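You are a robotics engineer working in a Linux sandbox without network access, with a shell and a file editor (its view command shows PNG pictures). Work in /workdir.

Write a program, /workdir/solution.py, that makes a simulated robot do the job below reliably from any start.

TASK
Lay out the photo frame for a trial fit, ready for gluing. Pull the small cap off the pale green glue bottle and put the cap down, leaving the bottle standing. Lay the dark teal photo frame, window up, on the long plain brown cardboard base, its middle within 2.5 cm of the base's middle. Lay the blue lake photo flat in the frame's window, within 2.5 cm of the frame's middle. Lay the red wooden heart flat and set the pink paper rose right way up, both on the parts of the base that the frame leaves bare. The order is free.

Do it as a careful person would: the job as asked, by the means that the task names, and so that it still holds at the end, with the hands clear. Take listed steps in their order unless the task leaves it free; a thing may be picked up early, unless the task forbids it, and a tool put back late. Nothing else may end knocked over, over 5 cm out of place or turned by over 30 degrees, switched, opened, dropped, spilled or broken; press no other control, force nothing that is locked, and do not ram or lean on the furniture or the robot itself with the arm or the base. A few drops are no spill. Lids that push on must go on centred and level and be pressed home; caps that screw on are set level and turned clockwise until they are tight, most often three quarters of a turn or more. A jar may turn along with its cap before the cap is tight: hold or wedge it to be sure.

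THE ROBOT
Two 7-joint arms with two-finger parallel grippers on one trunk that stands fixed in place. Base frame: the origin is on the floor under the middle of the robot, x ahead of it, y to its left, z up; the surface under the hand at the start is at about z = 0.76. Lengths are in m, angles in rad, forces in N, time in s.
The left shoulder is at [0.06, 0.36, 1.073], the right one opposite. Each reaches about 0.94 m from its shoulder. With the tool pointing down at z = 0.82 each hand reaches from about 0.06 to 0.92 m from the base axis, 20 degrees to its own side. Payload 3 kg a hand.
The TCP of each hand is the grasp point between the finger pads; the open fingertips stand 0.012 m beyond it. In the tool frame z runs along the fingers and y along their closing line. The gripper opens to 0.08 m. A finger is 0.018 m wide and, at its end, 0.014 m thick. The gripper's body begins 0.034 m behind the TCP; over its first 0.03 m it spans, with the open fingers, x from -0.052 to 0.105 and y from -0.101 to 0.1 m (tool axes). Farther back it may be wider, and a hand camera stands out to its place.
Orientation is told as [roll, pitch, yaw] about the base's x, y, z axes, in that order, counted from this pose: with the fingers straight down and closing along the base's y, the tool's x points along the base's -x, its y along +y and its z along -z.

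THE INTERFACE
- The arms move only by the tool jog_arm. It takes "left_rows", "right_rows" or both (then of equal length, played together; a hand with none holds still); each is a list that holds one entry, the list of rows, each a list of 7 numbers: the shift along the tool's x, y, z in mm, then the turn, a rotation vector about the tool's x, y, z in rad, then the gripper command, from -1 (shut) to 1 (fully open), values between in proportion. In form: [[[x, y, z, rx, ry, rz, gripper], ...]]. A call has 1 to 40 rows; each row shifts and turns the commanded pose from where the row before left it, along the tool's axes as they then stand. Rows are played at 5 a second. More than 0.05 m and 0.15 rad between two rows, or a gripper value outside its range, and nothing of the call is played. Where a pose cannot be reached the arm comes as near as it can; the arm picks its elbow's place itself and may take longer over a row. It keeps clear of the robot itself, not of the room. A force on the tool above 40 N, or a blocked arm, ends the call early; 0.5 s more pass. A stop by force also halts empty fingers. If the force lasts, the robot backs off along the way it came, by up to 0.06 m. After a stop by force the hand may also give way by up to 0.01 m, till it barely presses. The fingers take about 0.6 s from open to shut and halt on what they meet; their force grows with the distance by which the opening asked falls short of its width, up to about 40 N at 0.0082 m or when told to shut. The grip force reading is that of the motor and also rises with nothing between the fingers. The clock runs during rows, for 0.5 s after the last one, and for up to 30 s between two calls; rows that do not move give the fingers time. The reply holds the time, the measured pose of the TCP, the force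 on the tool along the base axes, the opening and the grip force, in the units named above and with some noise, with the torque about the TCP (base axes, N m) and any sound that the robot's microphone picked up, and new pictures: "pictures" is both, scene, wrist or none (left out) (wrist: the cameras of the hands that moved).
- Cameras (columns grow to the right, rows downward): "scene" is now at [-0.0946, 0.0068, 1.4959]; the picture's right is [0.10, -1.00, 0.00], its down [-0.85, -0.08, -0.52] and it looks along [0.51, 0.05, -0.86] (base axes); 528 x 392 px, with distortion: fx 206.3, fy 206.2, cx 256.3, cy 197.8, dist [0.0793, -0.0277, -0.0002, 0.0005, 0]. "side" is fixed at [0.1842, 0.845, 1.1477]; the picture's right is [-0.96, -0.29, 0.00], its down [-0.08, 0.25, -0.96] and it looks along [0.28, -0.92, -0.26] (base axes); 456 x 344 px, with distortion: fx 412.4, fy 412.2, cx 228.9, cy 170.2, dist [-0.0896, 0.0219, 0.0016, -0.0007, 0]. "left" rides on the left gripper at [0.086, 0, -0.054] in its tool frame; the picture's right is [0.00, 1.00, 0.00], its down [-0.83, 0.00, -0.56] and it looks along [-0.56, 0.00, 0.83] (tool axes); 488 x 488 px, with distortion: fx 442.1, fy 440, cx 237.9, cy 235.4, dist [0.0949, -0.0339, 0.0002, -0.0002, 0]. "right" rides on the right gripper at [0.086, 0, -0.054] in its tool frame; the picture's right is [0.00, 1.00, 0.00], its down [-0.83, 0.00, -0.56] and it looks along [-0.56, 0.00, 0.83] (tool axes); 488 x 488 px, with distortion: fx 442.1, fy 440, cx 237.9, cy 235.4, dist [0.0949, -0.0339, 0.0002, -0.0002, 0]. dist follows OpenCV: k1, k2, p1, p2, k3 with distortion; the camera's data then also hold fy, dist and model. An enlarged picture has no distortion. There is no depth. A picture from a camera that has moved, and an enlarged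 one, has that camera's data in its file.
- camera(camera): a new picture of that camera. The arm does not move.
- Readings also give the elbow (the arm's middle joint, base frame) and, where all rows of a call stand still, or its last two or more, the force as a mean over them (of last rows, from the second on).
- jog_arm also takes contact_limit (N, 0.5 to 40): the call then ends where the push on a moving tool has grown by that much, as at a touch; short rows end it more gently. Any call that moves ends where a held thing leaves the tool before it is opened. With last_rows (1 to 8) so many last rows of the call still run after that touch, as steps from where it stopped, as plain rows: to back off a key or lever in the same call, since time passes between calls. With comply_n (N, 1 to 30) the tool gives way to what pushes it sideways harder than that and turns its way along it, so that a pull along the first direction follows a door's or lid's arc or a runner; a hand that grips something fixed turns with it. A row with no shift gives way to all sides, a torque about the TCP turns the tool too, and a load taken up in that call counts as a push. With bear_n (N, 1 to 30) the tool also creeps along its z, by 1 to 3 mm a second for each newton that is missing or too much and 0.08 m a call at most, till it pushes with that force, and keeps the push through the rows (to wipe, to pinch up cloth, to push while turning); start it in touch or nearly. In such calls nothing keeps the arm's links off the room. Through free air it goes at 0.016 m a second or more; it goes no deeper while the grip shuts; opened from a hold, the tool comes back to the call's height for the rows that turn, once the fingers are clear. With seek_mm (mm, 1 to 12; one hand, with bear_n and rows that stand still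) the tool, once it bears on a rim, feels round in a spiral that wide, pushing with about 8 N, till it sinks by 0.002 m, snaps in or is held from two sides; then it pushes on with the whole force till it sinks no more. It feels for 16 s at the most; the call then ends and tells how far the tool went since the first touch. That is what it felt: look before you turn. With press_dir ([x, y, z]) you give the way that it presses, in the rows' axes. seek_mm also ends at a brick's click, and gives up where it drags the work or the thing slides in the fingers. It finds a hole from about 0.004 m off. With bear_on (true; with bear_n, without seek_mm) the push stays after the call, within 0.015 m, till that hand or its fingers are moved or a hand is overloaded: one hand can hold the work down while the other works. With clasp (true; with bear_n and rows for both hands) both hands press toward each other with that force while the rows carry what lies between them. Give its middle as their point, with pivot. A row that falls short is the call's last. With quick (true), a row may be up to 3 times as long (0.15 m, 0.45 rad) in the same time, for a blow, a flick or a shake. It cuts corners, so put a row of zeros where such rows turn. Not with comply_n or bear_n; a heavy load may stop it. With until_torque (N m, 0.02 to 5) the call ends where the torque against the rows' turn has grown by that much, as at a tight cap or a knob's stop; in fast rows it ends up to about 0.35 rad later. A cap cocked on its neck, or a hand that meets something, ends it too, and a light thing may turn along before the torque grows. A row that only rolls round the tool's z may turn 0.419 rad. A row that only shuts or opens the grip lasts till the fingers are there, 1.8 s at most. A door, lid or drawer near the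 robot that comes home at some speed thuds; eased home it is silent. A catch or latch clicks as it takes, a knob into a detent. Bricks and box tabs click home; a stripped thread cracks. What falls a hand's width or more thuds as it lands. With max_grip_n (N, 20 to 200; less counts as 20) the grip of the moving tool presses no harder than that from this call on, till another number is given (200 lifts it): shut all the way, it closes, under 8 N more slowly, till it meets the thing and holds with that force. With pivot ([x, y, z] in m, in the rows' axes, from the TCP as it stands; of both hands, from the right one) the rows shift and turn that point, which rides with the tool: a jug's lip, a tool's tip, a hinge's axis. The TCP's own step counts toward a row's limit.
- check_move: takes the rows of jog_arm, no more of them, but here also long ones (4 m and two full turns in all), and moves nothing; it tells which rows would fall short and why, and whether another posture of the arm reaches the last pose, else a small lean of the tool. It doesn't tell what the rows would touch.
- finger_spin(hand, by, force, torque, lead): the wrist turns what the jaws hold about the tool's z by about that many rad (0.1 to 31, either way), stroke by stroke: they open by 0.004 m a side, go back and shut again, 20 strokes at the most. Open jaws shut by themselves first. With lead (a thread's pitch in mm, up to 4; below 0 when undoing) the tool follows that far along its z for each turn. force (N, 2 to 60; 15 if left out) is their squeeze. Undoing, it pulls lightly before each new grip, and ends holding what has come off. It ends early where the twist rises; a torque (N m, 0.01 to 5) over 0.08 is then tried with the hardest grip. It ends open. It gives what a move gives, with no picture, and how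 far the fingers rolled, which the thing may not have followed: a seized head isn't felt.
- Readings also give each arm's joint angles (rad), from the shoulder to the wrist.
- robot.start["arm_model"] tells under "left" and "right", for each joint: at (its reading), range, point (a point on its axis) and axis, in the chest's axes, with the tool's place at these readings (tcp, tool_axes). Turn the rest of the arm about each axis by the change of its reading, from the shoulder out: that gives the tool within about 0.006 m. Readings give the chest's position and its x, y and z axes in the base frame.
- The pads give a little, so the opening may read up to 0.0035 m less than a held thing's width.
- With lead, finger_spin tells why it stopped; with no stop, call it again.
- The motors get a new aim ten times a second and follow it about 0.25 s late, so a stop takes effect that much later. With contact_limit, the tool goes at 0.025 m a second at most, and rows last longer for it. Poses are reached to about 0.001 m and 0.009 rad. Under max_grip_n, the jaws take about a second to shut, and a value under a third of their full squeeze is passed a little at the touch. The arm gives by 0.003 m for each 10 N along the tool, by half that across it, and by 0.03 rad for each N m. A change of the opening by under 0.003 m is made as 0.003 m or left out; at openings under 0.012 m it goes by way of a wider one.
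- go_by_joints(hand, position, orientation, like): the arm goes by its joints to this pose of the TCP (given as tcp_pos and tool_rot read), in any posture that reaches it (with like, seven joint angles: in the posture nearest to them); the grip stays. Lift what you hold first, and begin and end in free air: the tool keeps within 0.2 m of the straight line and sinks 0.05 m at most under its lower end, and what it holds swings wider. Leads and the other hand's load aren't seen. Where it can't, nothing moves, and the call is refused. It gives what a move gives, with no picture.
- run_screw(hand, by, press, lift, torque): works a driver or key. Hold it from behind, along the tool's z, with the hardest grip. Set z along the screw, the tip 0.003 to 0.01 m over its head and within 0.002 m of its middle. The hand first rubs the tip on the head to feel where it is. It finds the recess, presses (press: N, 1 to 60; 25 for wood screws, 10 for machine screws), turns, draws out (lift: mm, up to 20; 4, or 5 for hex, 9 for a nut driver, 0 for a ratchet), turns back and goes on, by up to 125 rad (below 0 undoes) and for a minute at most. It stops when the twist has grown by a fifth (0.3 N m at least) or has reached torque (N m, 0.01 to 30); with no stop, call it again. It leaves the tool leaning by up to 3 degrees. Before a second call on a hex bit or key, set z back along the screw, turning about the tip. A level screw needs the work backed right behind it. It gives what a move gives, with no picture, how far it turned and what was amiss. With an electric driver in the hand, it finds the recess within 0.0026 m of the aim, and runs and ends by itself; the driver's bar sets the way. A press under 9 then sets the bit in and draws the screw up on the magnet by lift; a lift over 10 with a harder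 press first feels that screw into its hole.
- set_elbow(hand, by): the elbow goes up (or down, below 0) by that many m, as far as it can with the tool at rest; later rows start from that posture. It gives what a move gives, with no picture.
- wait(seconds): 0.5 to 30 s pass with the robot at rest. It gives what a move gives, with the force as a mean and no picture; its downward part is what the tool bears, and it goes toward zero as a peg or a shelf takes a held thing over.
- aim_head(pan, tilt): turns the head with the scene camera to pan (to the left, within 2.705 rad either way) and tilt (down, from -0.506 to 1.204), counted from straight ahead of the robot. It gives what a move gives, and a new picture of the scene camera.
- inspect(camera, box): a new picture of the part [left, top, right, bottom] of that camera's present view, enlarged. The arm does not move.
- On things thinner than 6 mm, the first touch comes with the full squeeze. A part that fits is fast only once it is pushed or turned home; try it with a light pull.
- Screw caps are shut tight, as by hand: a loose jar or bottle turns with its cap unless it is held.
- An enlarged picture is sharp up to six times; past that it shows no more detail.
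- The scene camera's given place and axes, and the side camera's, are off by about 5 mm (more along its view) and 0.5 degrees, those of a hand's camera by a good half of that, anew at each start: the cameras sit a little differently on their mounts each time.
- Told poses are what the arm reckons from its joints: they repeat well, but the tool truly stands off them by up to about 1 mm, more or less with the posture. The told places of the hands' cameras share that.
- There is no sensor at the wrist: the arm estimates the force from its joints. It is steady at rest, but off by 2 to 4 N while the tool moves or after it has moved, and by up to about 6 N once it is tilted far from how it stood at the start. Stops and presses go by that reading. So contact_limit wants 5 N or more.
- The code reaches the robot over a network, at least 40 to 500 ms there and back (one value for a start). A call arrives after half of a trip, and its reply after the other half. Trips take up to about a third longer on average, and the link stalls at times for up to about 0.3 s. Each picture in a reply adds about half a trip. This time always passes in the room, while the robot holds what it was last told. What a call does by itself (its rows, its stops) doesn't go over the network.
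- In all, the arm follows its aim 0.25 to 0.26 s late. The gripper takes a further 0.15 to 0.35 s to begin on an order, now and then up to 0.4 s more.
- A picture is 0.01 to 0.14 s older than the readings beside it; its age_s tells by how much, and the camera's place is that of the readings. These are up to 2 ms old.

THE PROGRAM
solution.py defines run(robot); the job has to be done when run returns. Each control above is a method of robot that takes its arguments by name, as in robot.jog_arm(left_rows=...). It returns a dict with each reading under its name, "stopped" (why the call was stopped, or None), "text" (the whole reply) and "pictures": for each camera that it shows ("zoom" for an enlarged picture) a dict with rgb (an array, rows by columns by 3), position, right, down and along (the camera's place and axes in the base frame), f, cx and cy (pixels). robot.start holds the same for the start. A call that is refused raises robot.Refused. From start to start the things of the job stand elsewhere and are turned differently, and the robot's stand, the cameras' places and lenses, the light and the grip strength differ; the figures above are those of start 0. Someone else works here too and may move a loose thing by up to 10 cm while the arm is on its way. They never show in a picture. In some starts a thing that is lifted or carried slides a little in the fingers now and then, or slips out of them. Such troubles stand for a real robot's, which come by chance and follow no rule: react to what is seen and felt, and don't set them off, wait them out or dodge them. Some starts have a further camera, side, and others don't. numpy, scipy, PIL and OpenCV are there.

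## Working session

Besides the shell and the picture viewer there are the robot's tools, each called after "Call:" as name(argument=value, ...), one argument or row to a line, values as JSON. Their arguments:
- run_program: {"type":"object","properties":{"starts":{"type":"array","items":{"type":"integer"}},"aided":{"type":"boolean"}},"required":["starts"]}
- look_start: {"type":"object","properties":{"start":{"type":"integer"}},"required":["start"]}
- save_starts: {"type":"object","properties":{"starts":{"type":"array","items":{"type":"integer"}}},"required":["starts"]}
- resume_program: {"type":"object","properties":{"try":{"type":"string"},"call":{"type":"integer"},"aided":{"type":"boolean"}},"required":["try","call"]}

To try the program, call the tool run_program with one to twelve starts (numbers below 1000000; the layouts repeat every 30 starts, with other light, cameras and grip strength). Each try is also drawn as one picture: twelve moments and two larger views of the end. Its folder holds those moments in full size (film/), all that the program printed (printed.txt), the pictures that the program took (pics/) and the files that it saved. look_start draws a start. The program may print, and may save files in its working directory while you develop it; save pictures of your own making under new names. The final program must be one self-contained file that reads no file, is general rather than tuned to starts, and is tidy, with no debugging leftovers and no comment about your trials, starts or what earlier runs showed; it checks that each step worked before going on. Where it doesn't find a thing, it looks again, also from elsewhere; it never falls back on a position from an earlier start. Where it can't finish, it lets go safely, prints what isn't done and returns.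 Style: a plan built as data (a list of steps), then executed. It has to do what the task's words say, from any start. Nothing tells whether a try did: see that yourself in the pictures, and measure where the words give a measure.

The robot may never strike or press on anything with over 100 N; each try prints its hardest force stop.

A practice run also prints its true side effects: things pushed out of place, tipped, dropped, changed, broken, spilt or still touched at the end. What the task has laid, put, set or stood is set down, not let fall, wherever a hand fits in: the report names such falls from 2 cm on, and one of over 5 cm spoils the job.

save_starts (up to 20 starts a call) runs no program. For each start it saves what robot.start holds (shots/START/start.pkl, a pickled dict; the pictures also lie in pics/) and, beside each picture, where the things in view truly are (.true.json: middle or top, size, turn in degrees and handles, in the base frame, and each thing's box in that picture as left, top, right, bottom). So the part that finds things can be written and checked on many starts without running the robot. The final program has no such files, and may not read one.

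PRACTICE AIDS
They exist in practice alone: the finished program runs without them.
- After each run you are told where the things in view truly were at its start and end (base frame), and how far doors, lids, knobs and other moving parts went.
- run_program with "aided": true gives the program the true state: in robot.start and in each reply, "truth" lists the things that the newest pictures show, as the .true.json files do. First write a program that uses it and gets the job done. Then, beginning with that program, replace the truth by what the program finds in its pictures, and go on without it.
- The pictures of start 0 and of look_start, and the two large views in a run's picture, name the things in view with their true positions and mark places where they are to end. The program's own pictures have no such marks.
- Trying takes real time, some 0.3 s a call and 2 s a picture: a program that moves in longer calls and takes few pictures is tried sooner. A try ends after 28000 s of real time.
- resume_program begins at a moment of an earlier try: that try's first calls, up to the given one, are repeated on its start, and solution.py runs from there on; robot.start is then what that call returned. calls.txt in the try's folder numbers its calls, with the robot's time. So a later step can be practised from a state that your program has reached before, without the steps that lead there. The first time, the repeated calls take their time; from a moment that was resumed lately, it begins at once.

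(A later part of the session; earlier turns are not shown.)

View /tmp/m.png

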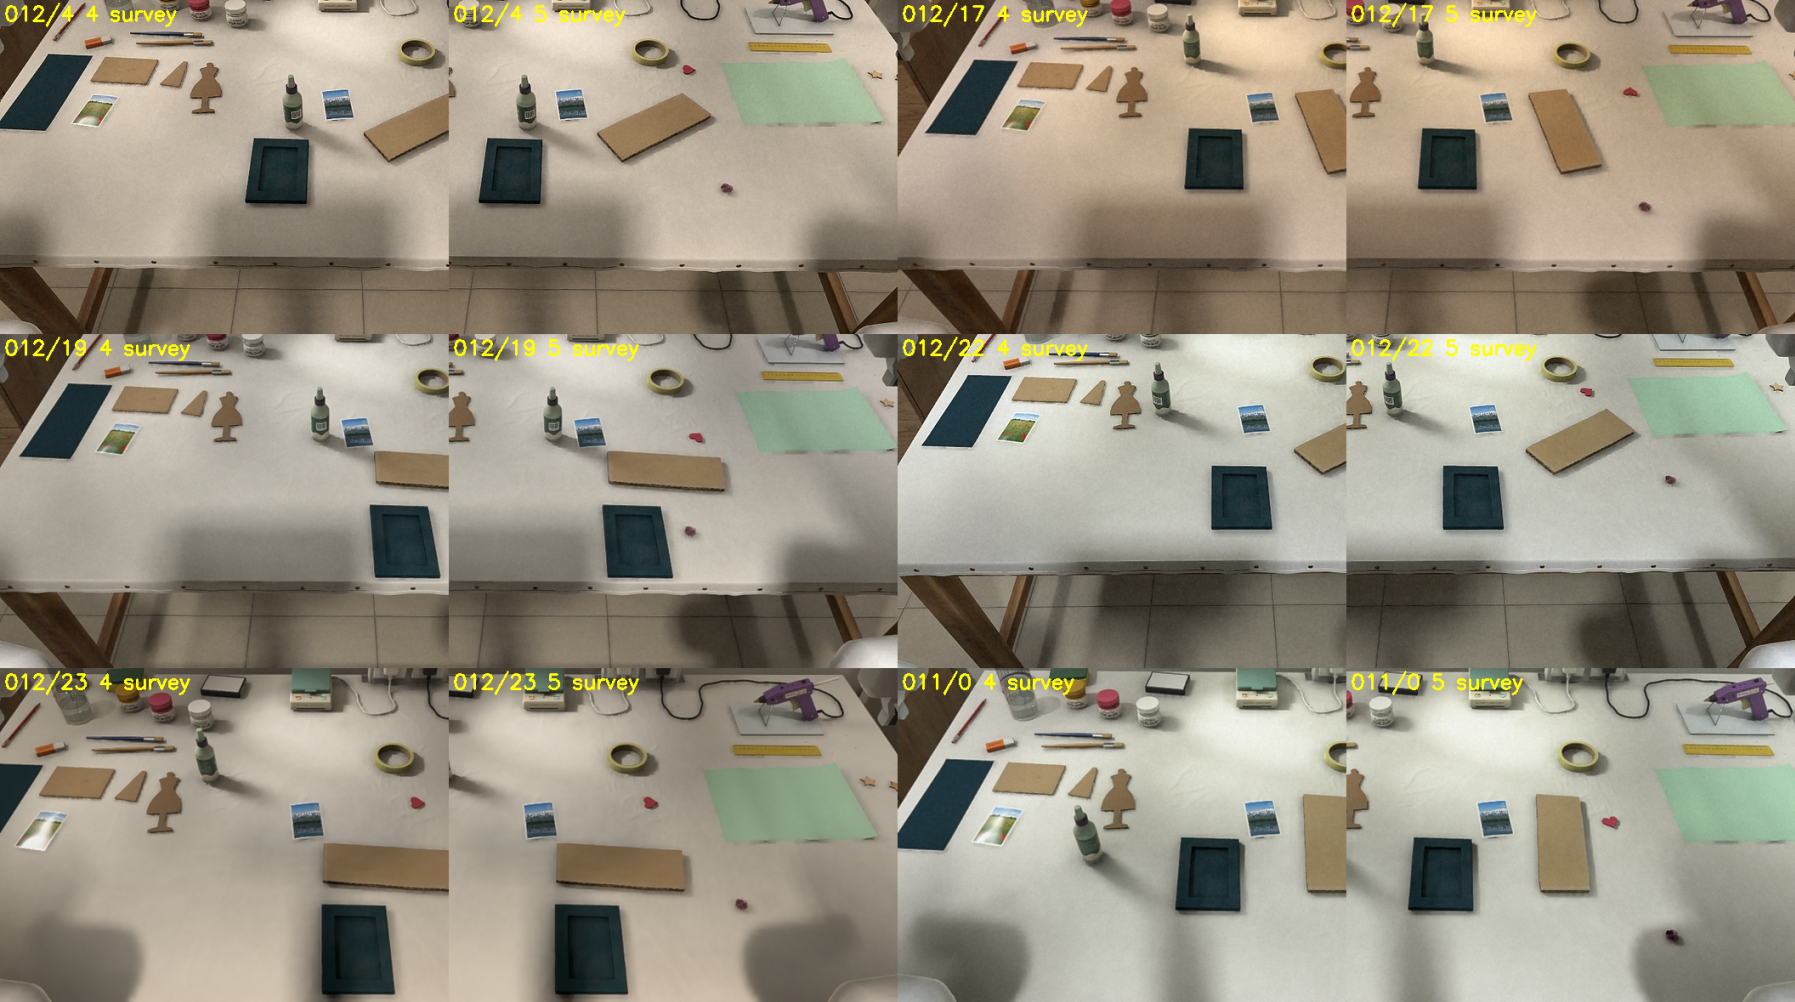

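```bash
cd /workdir; ls -la . src dev runs; wc -l src/*.py dev/*.py; cat src/a_head.py
```

```text
.:
total 48
drwxr-xr-x  8 agent agent 4096 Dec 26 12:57 .
drwxr-xr-x 22 root  root  4096 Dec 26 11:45 ..
drwxr-xr-x  2 agent agent 4096 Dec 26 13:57 dev
-rw-r--r--  1 agent agent  770 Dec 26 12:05 mont.py
drwxr-xr-x  2 agent agent 4096 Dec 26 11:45 pics
drwxr-xr-x 18 agent agent 4096 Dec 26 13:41 runs
drwxr-xr-x 42 agent agent 4096 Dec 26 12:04 shots
-rw-r--r--  1 agent agent 4587 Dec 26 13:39 solution.py
drwxr-xr-x  2 agent agent 4096 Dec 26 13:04 src
drwxr-xr-x  3 agent agent 4096 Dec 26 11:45 start0
-rw-r--r--  1 agent agent 1204 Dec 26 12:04 tab.py

dev:
total 120
drwxr-xr-x 2 agent agent 4096 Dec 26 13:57 .
drwxr-xr-x 8 agent agent 4096 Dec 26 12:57 ..
-rw-r--r-- 1 agent agent 4432 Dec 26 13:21 aided.py
-rw-r--r-- 1 agent agent 1586 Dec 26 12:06 e1.py
-rw-r--r-- 1 agent agent 1973 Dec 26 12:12 e2.py
-rw-r--r-- 1 agent agent 1237 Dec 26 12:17 e3.py
-rw-r--r-- 1 agent agent  936 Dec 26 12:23 e4.py
-rw-r--r-- 1 agent agent 2240 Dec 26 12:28 e5.py
-rw-r--r-- 1 agent agent 1494 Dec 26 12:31 e6.py
-rw-r--r-- 1 agent agent 1641 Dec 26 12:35 e7.py
-rw-r--r-- 1 agent agent 1289 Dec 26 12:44 e8.py
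-rw-r--r-- 1 agent agent 1023 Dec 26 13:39 e9.py
-rw-r--r-- 1 agent agent 1309 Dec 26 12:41 kin0.py
-rw-r--r-- 1 agent agent 1057 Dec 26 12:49 lay.py
-rwxr-xr-x 1 agent agent   61 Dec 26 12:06 mk.sh
-rw-r--r-- 1 agent agent  408 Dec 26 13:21 mk2.sh
-rw-r--r-- 1 agent agent  128 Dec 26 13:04 mka.sh
-rw-r--r-- 1 agent agent  373 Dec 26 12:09 mm.py
-rw-r--r-- 1 agent agent 5344 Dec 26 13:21 mock.py
-rw-r--r-- 1 agent agent 1377 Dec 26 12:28 p.py
-rw-r--r-- 1 agent agent 3602 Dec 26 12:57 plan0.py
-rw-r--r-- 1 agent agent  644 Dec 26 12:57 plan1.py
-rw-r--r-- 1 agent agent 1393 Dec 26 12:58 plan2.py
-rw-r--r-- 1 agent agent 1522 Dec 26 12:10 rect.py
-rw-r--r-- 1 agent agent  693 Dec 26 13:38 shots.py
-rw-r--r-- 1 agent agent 3670 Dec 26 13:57 stats.py
-rw-r--r-- 1 agent agent  277 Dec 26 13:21 sub.py
-rw-r--r-- 1 agent agent 3564 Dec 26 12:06 xlib.py

runs:
total 72
drwxr-xr-x 18 agent agent 4096 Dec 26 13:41 .
drwxr-xr-x  8 agent agent 4096 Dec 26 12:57 ..
drwxr-xr-x  4 agent agent 4096 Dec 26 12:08 003_start0
drwxr-xr-x  4 agent agent 4096 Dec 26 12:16 004_start0
drwxr-xr-x  4 agent agent 4096 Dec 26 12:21 005_start0
drwxr-xr-x  4 agent agent 4096 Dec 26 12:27 006_start0
drwxr-xr-x  4 agent agent 4096 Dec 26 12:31 007_start0
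drwxr-xr-x  4 agent agent 4096 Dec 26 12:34 008_start0
drwxr-xr-x  4 agent agent 4096 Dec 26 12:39 009_start0
drwxr-xr-x  4 agent agent 4096 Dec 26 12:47 010_start0
drwxr-xr-x  4 agent agent 4096 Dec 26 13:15 011_start0
drwxr-xr-x  4 agent agent 4096 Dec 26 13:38 012_start1
drwxr-xr-x  4 agent agent 4096 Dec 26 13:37 012_start17
drwxr-xr-x  4 agent agent 4096 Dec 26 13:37 012_start19
drwxr-xr-x  4 agent agent 4096 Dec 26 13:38 012_start22
drwxr-xr-x  4 agent agent 4096 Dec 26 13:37 012_start23
drwxr-xr-x  4 agent agent 4096 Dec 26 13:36 012_start4
drwxr-xr-x  4 agent agent 4096 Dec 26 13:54 013_start1

src:
total 56
drwxr-xr-x 2 agent agent  4096 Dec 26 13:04 .
drwxr-xr-x 8 agent agent  4096 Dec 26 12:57 ..
-rw-r--r-- 1 agent agent  3563 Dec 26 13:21 a_head.py
-rw-r--r-- 1 agent agent  8692 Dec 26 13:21 b_arm.py
-rw-r--r-- 1 agent agent  4722 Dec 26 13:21 c_hand.py
-rw-r--r-- 1 agent agent 23989 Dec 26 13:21 e_job.py
  126 src/a_head.py
  152 src/b_arm.py
  103 src/c_hand.py
  468 src/e_job.py
   84 dev/aided.py
   29 dev/e1.py
   41 dev/e2.py
   23 dev/e3.py
   18 dev/e4.py
   45 dev/e5.py
   32 dev/e6.py
   32 dev/e7.py
   26 dev/e8.py
   13 dev/e9.py
   24 dev/kin0.py
   25 dev/lay.py
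   10 dev/mm.py
   85 dev/mock.py
   23 dev/p.py
   55 dev/plan0.py
   13 dev/plan1.py
   24 dev/plan2.py
   29 dev/rect.py
   16 dev/shots.py
   60 dev/stats.py
    7 dev/sub.py
   70 dev/xlib.py
 1633 total
"""Trial fit of a photo frame: uncap the glue, then lay heart, rose, frame and photo on the base.

The head camera finds the things and a hand camera measures each one just before it is taken.
Lengths are in metres, angles in radians, and places in the robot's base frame.
"""
from collections import namedtuple
from itertools import product

import cv2
import numpy as np
from scipy import ndimage, optimize
from scipy.spatial.transform import Rotation

DEG = np.pi / 180
UP = np.array([0.0, 0.0, 1.0])
TABLE = 0.76
TRAVEL_HEIGHT = 0.97

# Length, width and height of the things.
SIZE = {
    'base': (0.235, 0.088, 0.010),
    'frame': (0.154, 0.110, 0.010),
    'photo': (0.097, 0.064, 0.001),
    'heart': (0.029, 0.032, 0.004),
    'rose': (0.025, 0.025, 0.012),
    'bottle': (0.039, 0.039, 0.132),
    'cap': (0.015, 0.015, 0.023),
}
WINDOW = (0.111, 0.070)
WINDOW_FLOOR = 0.004
CAP_SEAT = 0.109

# The hand, in tool axes.
OPEN = 0.08
FINGERTIP = 0.012
FINGER_HALF_WIDTH = 0.009
FINGER_THICKNESS = 0.014
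CAMERA_PLACE = np.array([0.086, 0.0, -0.054])
CAMERA_AXIS = np.array([-0.5625, 0.0, 0.8268])
TOOL_AT_REST = np.diag([-1.0, 1.0, -1.0])

Pose = namedtuple('Pose', 'at axes')
Thing = namedtuple('Thing', 'at yaw')  # the middle of its underside, and the way its length points
Box = namedtuple('Box', 'at yaw length width top')


class Setback(Exception):
    """A try at a step did not work out; the step may be tried again."""


# ---------------------------------------------------------------- geometry

def turned(vector):
    return Rotation.from_rotvec(vector).as_matrix()


def flat(angle):
    return np.array([np.cos(angle), np.sin(angle), 0.0])


def bearing(vector):
    return np.arctan2(vector[1], vector[0])


def wrap(angle, period=2 * np.pi):
    return (angle + period / 2) % period - period / 2


def apart(a, b):
    return np.hypot(a[0] - b[0], a[1] - b[1])


def at_height(point, z):
    return np.array([point[0], point[1], z])


def tool(heading, dip=90 * DEG, roll=0.0):
    """Tool axes: fingers along heading, dipped below level; with no roll the camera is on top."""
    z = np.cos(dip) * flat(heading) - np.sin(dip) * UP
    x = np.sin(dip) * flat(heading) + np.cos(dip) * UP
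    return np.column_stack([x, np.cross(z, x), z]) @ turned([0, 0, roll])


def shifted(pose, vector):
    return Pose(pose.at + vector, pose.axes)


def raised(pose, z):
    return Pose(at_height(pose.at, max(z, pose.at[2])), pose.axes)


def backed(pose, distance):
    return shifted(pose, -distance * pose.axes[:, 2])


def carried(pose, start, end):
    """Where a hand that holds a thing at start has to be for the thing to be at end."""
    spin = turned((end.yaw - start.yaw) * UP)
    return Pose(end.at + spin @ (pose.at - start.at), spin @ pose.axes)


def to_world(thing, local):
    return thing.at + np.asarray(local) @ turned(thing.yaw * UP).T


def to_local(thing, points):
    return (np.asarray(points) - thing.at) @ turned(thing.yaw * UP)


def box_of(name, thing):
    length, width, height = SIZE[name]
    return Box(thing.at, thing.yaw, length, width, thing.at[2] + height)


def box_gap(box, points):
    """Signed distance of points from a box that reaches down to the floor."""
    local = to_local(box, points)
    out = np.stack([np.abs(local[..., 0]) - box.length / 2, np.abs(local[..., 1]) - box.width / 2,
                    np.asarray(points)[..., 2] - box.top])
    return np.linalg.norm(np.maximum(out, 0), axis=0) + np.minimum(out.max(0), 0)


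def lattice(*axes):
    return np.array(list(product(*axes)), float)
```

```bash
cd /workdir; cat src/b_arm.py src/c_hand.py
```

```text
# ---------------------------------------------------------------- arm model and choice of routes

# Points on the skin of the hand without its fingers: body, side block and camera.
HAND_SKIN = np.vstack([
    lattice([-0.022, 0.022], np.linspace(-0.1, 0.1, 11), [-0.037]),
    lattice([-0.032, 0.032], np.linspace(-0.102, 0.102, 9), [-0.07, -0.11]),
    lattice([-0.052], [-0.017, 0, 0.017], [-0.035, -0.07]),
    lattice([0.055, 0.083, 0.108], [-0.013, 0.013], [-0.05, -0.08])])
FINGER_SKIN = lattice([-0.009, 0.009], np.linspace(-0.058, 0.058, 5), [0.012])
LINK_RADII = np.array([0.045, 0.05, 0.055, 0.06, 0.06, 0.06, 0.06, 0.06, 0.07])

Option = namedtuple('Option', 'poses cost note', defaults=(0.0, None))
Route = namedtuple('Route', 'poses note joints straight merit')


class Arm:
    """Kinematics of one arm, for many postures at once."""

    def __init__(self, model, chest):
        self.rest = np.array(model['at'])
        self.low, self.high = np.array(model['range']).T
        self.points = np.array(model['point']) + chest
        self.axes = np.array(model['axis']) / np.linalg.norm(model['axis'], axis=1)[:, None]
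        self.cross = [np.cross(np.eye(3), axis) for axis in self.axes]
        self.tcp = np.array(model['tcp']) + chest
        self.tool_axes = np.array(model['tool_axes']).T
        self.shoulder = self.points[0]
        self.seeds = np.random.default_rng(0).uniform(
            [-1.6, -0.3, -1.6, 0.9, -2.6, 0.3, -3.3], [1.6, 1.2, 1.6, 2.4, 2.6, 2.4, 1.8], (14, 7))

    def forward(self, joints):
        """TCP, tool axes, joint points and joint axes of each posture."""
        spin, shift = np.tile(np.eye(3), (len(joints), 1, 1)), np.zeros((len(joints), 3))
        points, axes = [], []
        for angle, point, axis, cross in zip((joints - self.rest).T, self.points, self.axes, self.cross):
            points.append(spin @ point + shift)
            axes.append(spin @ axis)
            angle = angle[:, None, None]
            spin = spin @ (np.eye(3) + np.sin(angle) * cross + (1 - np.cos(angle)) * (cross @ cross))
            shift = points[-1] - spin @ point
        return spin @ self.tcp + shift, spin @ self.tool_axes, np.stack(points, 1), np.stack(axes, 1)

    def follow(self, joints, goal, centring=0.0):
        """One least-motion step toward the goal poses; also gives the miss before the step."""
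        at, axes, points, spins = self.forward(joints)
        turn = Rotation.from_matrix(goal.axes @ axes.transpose(0, 2, 1)).as_rotvec()
        miss = np.hstack([goal.at - at, 0.3 * turn])
        rates = np.concatenate([np.cross(spins, at[:, None] - points), 0.3 * spins], 2)
        drift = -centring * ((2 * joints - self.high - self.low) / (self.high - self.low)) ** 3
        wanted = (miss - np.einsum('nj,njk->nk', drift, rates))[..., None]
        for _ in range(2):
            square = rates.transpose(0, 2, 1) @ rates + 1e-5 * np.eye(6)
            step = drift + (rates @ np.linalg.solve(square, wanted))[..., 0]
            stopped = ((joints <= self.low) & (step < 0)) | ((joints >= self.high) & (step > 0))
            if not stopped.any():
                break
            rates[stopped] = 0
        step /= np.maximum(1, np.abs(step).max(1, keepdims=True) / 0.4)
        return np.clip(joints + step, self.low, self.high), np.linalg.norm(miss, axis=1)

    def links(self, joints):
        """Middles of balls of LINK_RADII that cover wrist, forearm and elbow."""
        at, axes, points, spins = self.forward(joints)
        elbow, wrist, sideways = points[:, 3], points[:, 4], 0.065 * spins[:, 5]
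        behind = [at - back * axes[:, :, 2] for back in (0.125, 0.165, 0.215)]
        forearm = [wrist + part * (elbow - wrist) for part in (0.3, 0.6, 1.0)]
        return np.stack([*behind, wrist - sideways / 2, wrist, wrist + sideways, *forearm], 1)

    def ease(self, joints, room):
        """How well each posture keeps off joint stops, full stretch and the room: 1 is well, 0 not at all."""
        stops = np.minimum(joints - self.low, self.high - joints).min(1)
        links = self.links(joints)
        gap = np.minimum(room.gap(links, targets=False), room.robot_gap(links)) - LINK_RADII
        return np.min([0.05 + stops / 0.3, (joints[:, 3] - 0.5) / 0.3, gap.min(1) / 0.02], axis=0)

    def track(self, joints, path, room, hand_ease):
        """Follows straight moves between poses as the controller does; gives the end and the least ease."""
        least = np.ones(len(joints))
        for start, end in zip(path, path[1:]):
            turn = Rotation.from_matrix(start.axes.transpose(0, 2, 1) @ end.axes).as_rotvec()
            count = int(1 + max(np.abs(end.at - start.at).max() / 0.04, np.abs(turn).max() / 0.2))
            for part in np.arange(1, count + 1) / count:
                goal = Pose(start.at + part * (end.at - start.at), start.axes @ turned(part * turn))
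                for _ in range(3):
                    joints, miss = self.follow(joints, goal)
                least = np.min([least, self.ease(joints, room), hand_ease(goal), 2 - miss / 0.001], axis=0)
        return joints, least

    def swings(self, now, goals, room):
        """Postures for each goal pose, and the ease of going to them by the joints."""
        rows = np.repeat(np.arange(len(goals.at)), len(self.seeds))
        joints = np.tile(self.seeds, (len(goals.at), 1))
        for count in range(45):
            joints, miss = self.follow(joints, Pose(goals.at[rows], goals.axes[rows]), centring=0.25 * (count < 38))
        ease = np.where(miss < 0.0005, 1.0, -1.0)
        for part in np.linspace(0.1, 1, 10):
            between = now + part * (joints - now)
            ease = np.min([ease, self.ease(between, room), room.travel_ease(Pose(*self.forward(between)[:2]))], axis=0)
        return rows, joints, ease

    def choose(self, now, options, room, swing=False):
        """The best of some routes of equal length, or None; it begins by a straight move or a swing of the joints."""
        def spread(rows):
            return [Pose(np.array([options[i].poses[k].at for i in rows]),
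                         np.array([options[i].poses[k].axes for i in rows]))
                    for k in range(len(options[0].poses))]

        rows = np.arange(len(options))
        here, firsts = np.tile(now, (len(rows), 1)), spread(rows)[0]
        joints, ease = self.track(here, [Pose(*self.forward(here)[:2]), firsts], room, room.travel_ease)
        if swing:
            rows, joints, ease = map(np.concatenate, zip((rows, joints, ease), self.swings(now, firsts, room)))
        straight = np.arange(len(rows)) < len(options)
        rows, joints, straight, ease = (values[ease > 0] for values in (rows, joints, straight, ease))
        if len(rows):
            ease = np.minimum(ease, self.track(joints, spread(rows), room, room.work_ease)[1])
        if not np.any(ease > 0):
            return None
        costs = np.array([option.cost for option in options])
        merit = np.where(ease > 0, ease - costs[rows] + costs.min(), -np.inf)
        best = np.argmax(merit - 0.1 * ~straight - 0.03 * np.abs(joints - now).sum(1))
        return Route(options[rows[best]].poses, options[rows[best]].note, joints[best], straight[best], merit[best])


class Room:
    """What an arm has to keep clear of: furniture, things, the head's mast and the other arm."""

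    PLATFORM = Box(np.array([-0.14, 0.0, 0.0]), 0.0, 0.6, 0.96, 0.74)
    MAST = Box(np.array([-0.13, 0.0, 0.0]), 0.0, 0.16, 0.16, 1.6)

    def __init__(self, edge, boxes, targets, balls, radii):
        self.boxes = [self.PLATFORM, self.MAST, Box(np.array([edge + 1, 0, 0]), 0.0, 2.0, 3.0, TABLE), *boxes]
        self.targets, self.balls, self.radii = targets, balls, radii

    def gap(self, points, targets=True):
        return np.min([box_gap(box, points) for box in self.boxes + (self.targets if targets else [])], axis=0)

    def robot_gap(self, points):
        square = (points ** 2).sum(-1)[..., None] + (self.balls ** 2).sum(-1) - 2 * points @ self.balls.T
        return (np.sqrt(np.maximum(square, 0)) - self.radii).min(-1)

    def travel_ease(self, poses):
        """On the way the whole hand keeps well off everything."""
        skin = poses.at[:, None] + np.vstack([HAND_SKIN, FINGER_SKIN]) @ poses.axes.transpose(0, 2, 1)
        return (np.minimum(self.gap(skin), self.robot_gap(skin)).min(1) - 0.01) / 0.015

    def work_ease(self, poses):
        """At work the body of the hand keeps just off everything but what it is to carry."""
        skin = poses.at[:, None] + HAND_SKIN @ poses.axes.transpose(0, 2, 1)
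        return np.minimum(self.gap(skin, targets=False), self.robot_gap(skin)).min(1) / 0.01


# ---------------------------------------------------------------- moving a hand

class Hand:
    """One arm of the robot, with its latest readings."""

    def __init__(self, robot, side):
        self.robot, self.side, self.reading = robot, side, robot.start
        self.arm = Arm(robot.start['arm_model'][side], np.array(robot.start['chest position']))
        self.asked = OPEN
        self.camera_error = np.zeros(3)

    @property
    def pose(self):
        turn = Rotation.from_euler('xyz', self.reading[self.side + '_tool_rot']).as_matrix()
        return Pose(np.array(self.reading[self.side + '_tcp_pos']), turn @ TOOL_AT_REST)

    @property
    def joints(self):
        return np.array(self.reading[self.side + '_joint angles'])

    @property
    def opening(self):
        return self.reading[self.side + '_opening']

    def is_at(self, pose, distance=0.008, angle=4 * DEG):
        turn = Rotation.from_matrix(self.pose.axes.T @ pose.axes).magnitude()
        return np.linalg.norm(self.pose.at - pose.at) < distance and turn < angle

    def balls(self):
        """Middles and radii of balls that cover this arm and its hand."""
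        skin = self.pose.at + HAND_SKIN @ self.pose.axes.T
        return np.vstack([self.arm.links(self.joints[None])[0], skin]), np.r_[LINK_RADII, [0.005] * len(skin)]

    def send(self, rows, **options):
        """Plays rows with the grip as last asked; gives the reason for a stop, if there was one."""
        rows = [[*map(float, row), float(np.clip(2 * self.asked / OPEN - 1, -1, 1))] for row in rows]
        for first in range(0, len(rows), 40):
            self.reading = self.robot.jog_arm(**{self.side + '_rows': [rows[first:first + 40]]}, **options)
            if self.reading['stopped']:
                break
        return self.reading['stopped']

    def play(self, poses, step, **options):
        rows, (at, axes) = [], self.pose
        for goal in poses:
            turn = Rotation.from_matrix(axes.T @ goal.axes).as_rotvec()
            count = int(1 + max(np.linalg.norm(goal.at - at) / step, np.linalg.norm(turn) / min(0.14, 6 * step + 0.03)))
            for _ in range(count):
                rows.append([*(1000 * (goal.at - at) @ axes / count), *(turn / count)])
                axes = axes @ turned(turn / count)
            at = goal.at
        return self.send(rows, **options)

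    def move(self, *poses, step=0.04):
        """Goes through free air, in rows of at most the given length."""
        stop = self.play(poses, step)
        if stop or not self.is_at(poses[-1]):
            raise Setback(f'the {self.side} hand did not get there: {stop or "it fell short"}')

    def feel(self, pose, force=5.0):
        """Goes slowly toward a pose; tells whether it met something on the way."""
        met = None
        for _ in range(4):
            if not self.play([pose], 0.003, contact_limit=force):
                return False
            if met is not None and np.linalg.norm(self.pose.at - met) < 0.002:
                break
            met = self.pose.at
            if np.linalg.norm(pose.at - met) < 0.008:
                break
            self.play([shifted(self.pose, 0.003 * (met - pose.at) / np.linalg.norm(met - pose.at))], 0.003)
        return True

    def jaws(self, width, force=200):
        self.asked = width
        self.send([[0] * 6] * (2 if width else 4), max_grip_n=force)

    def begin(self, options, room):
        """Picks the best of some routes and goes to its first pose, from above if there is no good straight way."""
        route = self.arm.choose(self.joints, options, room)
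        if route and route.merit > 0.85:
            self.move(route.poses[0])
            return route
        if self.pose.at[2] < TRAVEL_HEIGHT - 0.01:
            self.play([raised(self.pose, TRAVEL_HEIGHT)], 0.04)
        options = [option._replace(poses=[raised(option.poses[0], TRAVEL_HEIGHT), *option.poses]) for option in options]
        route = self.arm.choose(self.joints, options, room, swing=True)
        if route is None:
            raise Setback(f'no clear way for the {self.side} arm')
        above = route.poses[0]
        if not route.straight:
            self.reading = self.robot.go_by_joints(
                hand=self.side, position=above.at.tolist(), like=route.joints.tolist(),
                orientation=Rotation.from_matrix(above.axes @ TOOL_AT_REST).as_euler('xyz').tolist())
        self.move(*route.poses[:2])
        return route._replace(poses=route.poses[1:])

    def picture(self):
        picture = dict(self.robot.camera(camera=self.side)['pictures'][self.side])
        picture['position'] = picture['position'] + self.pose.axes @ self.camera_error
        return picture
```

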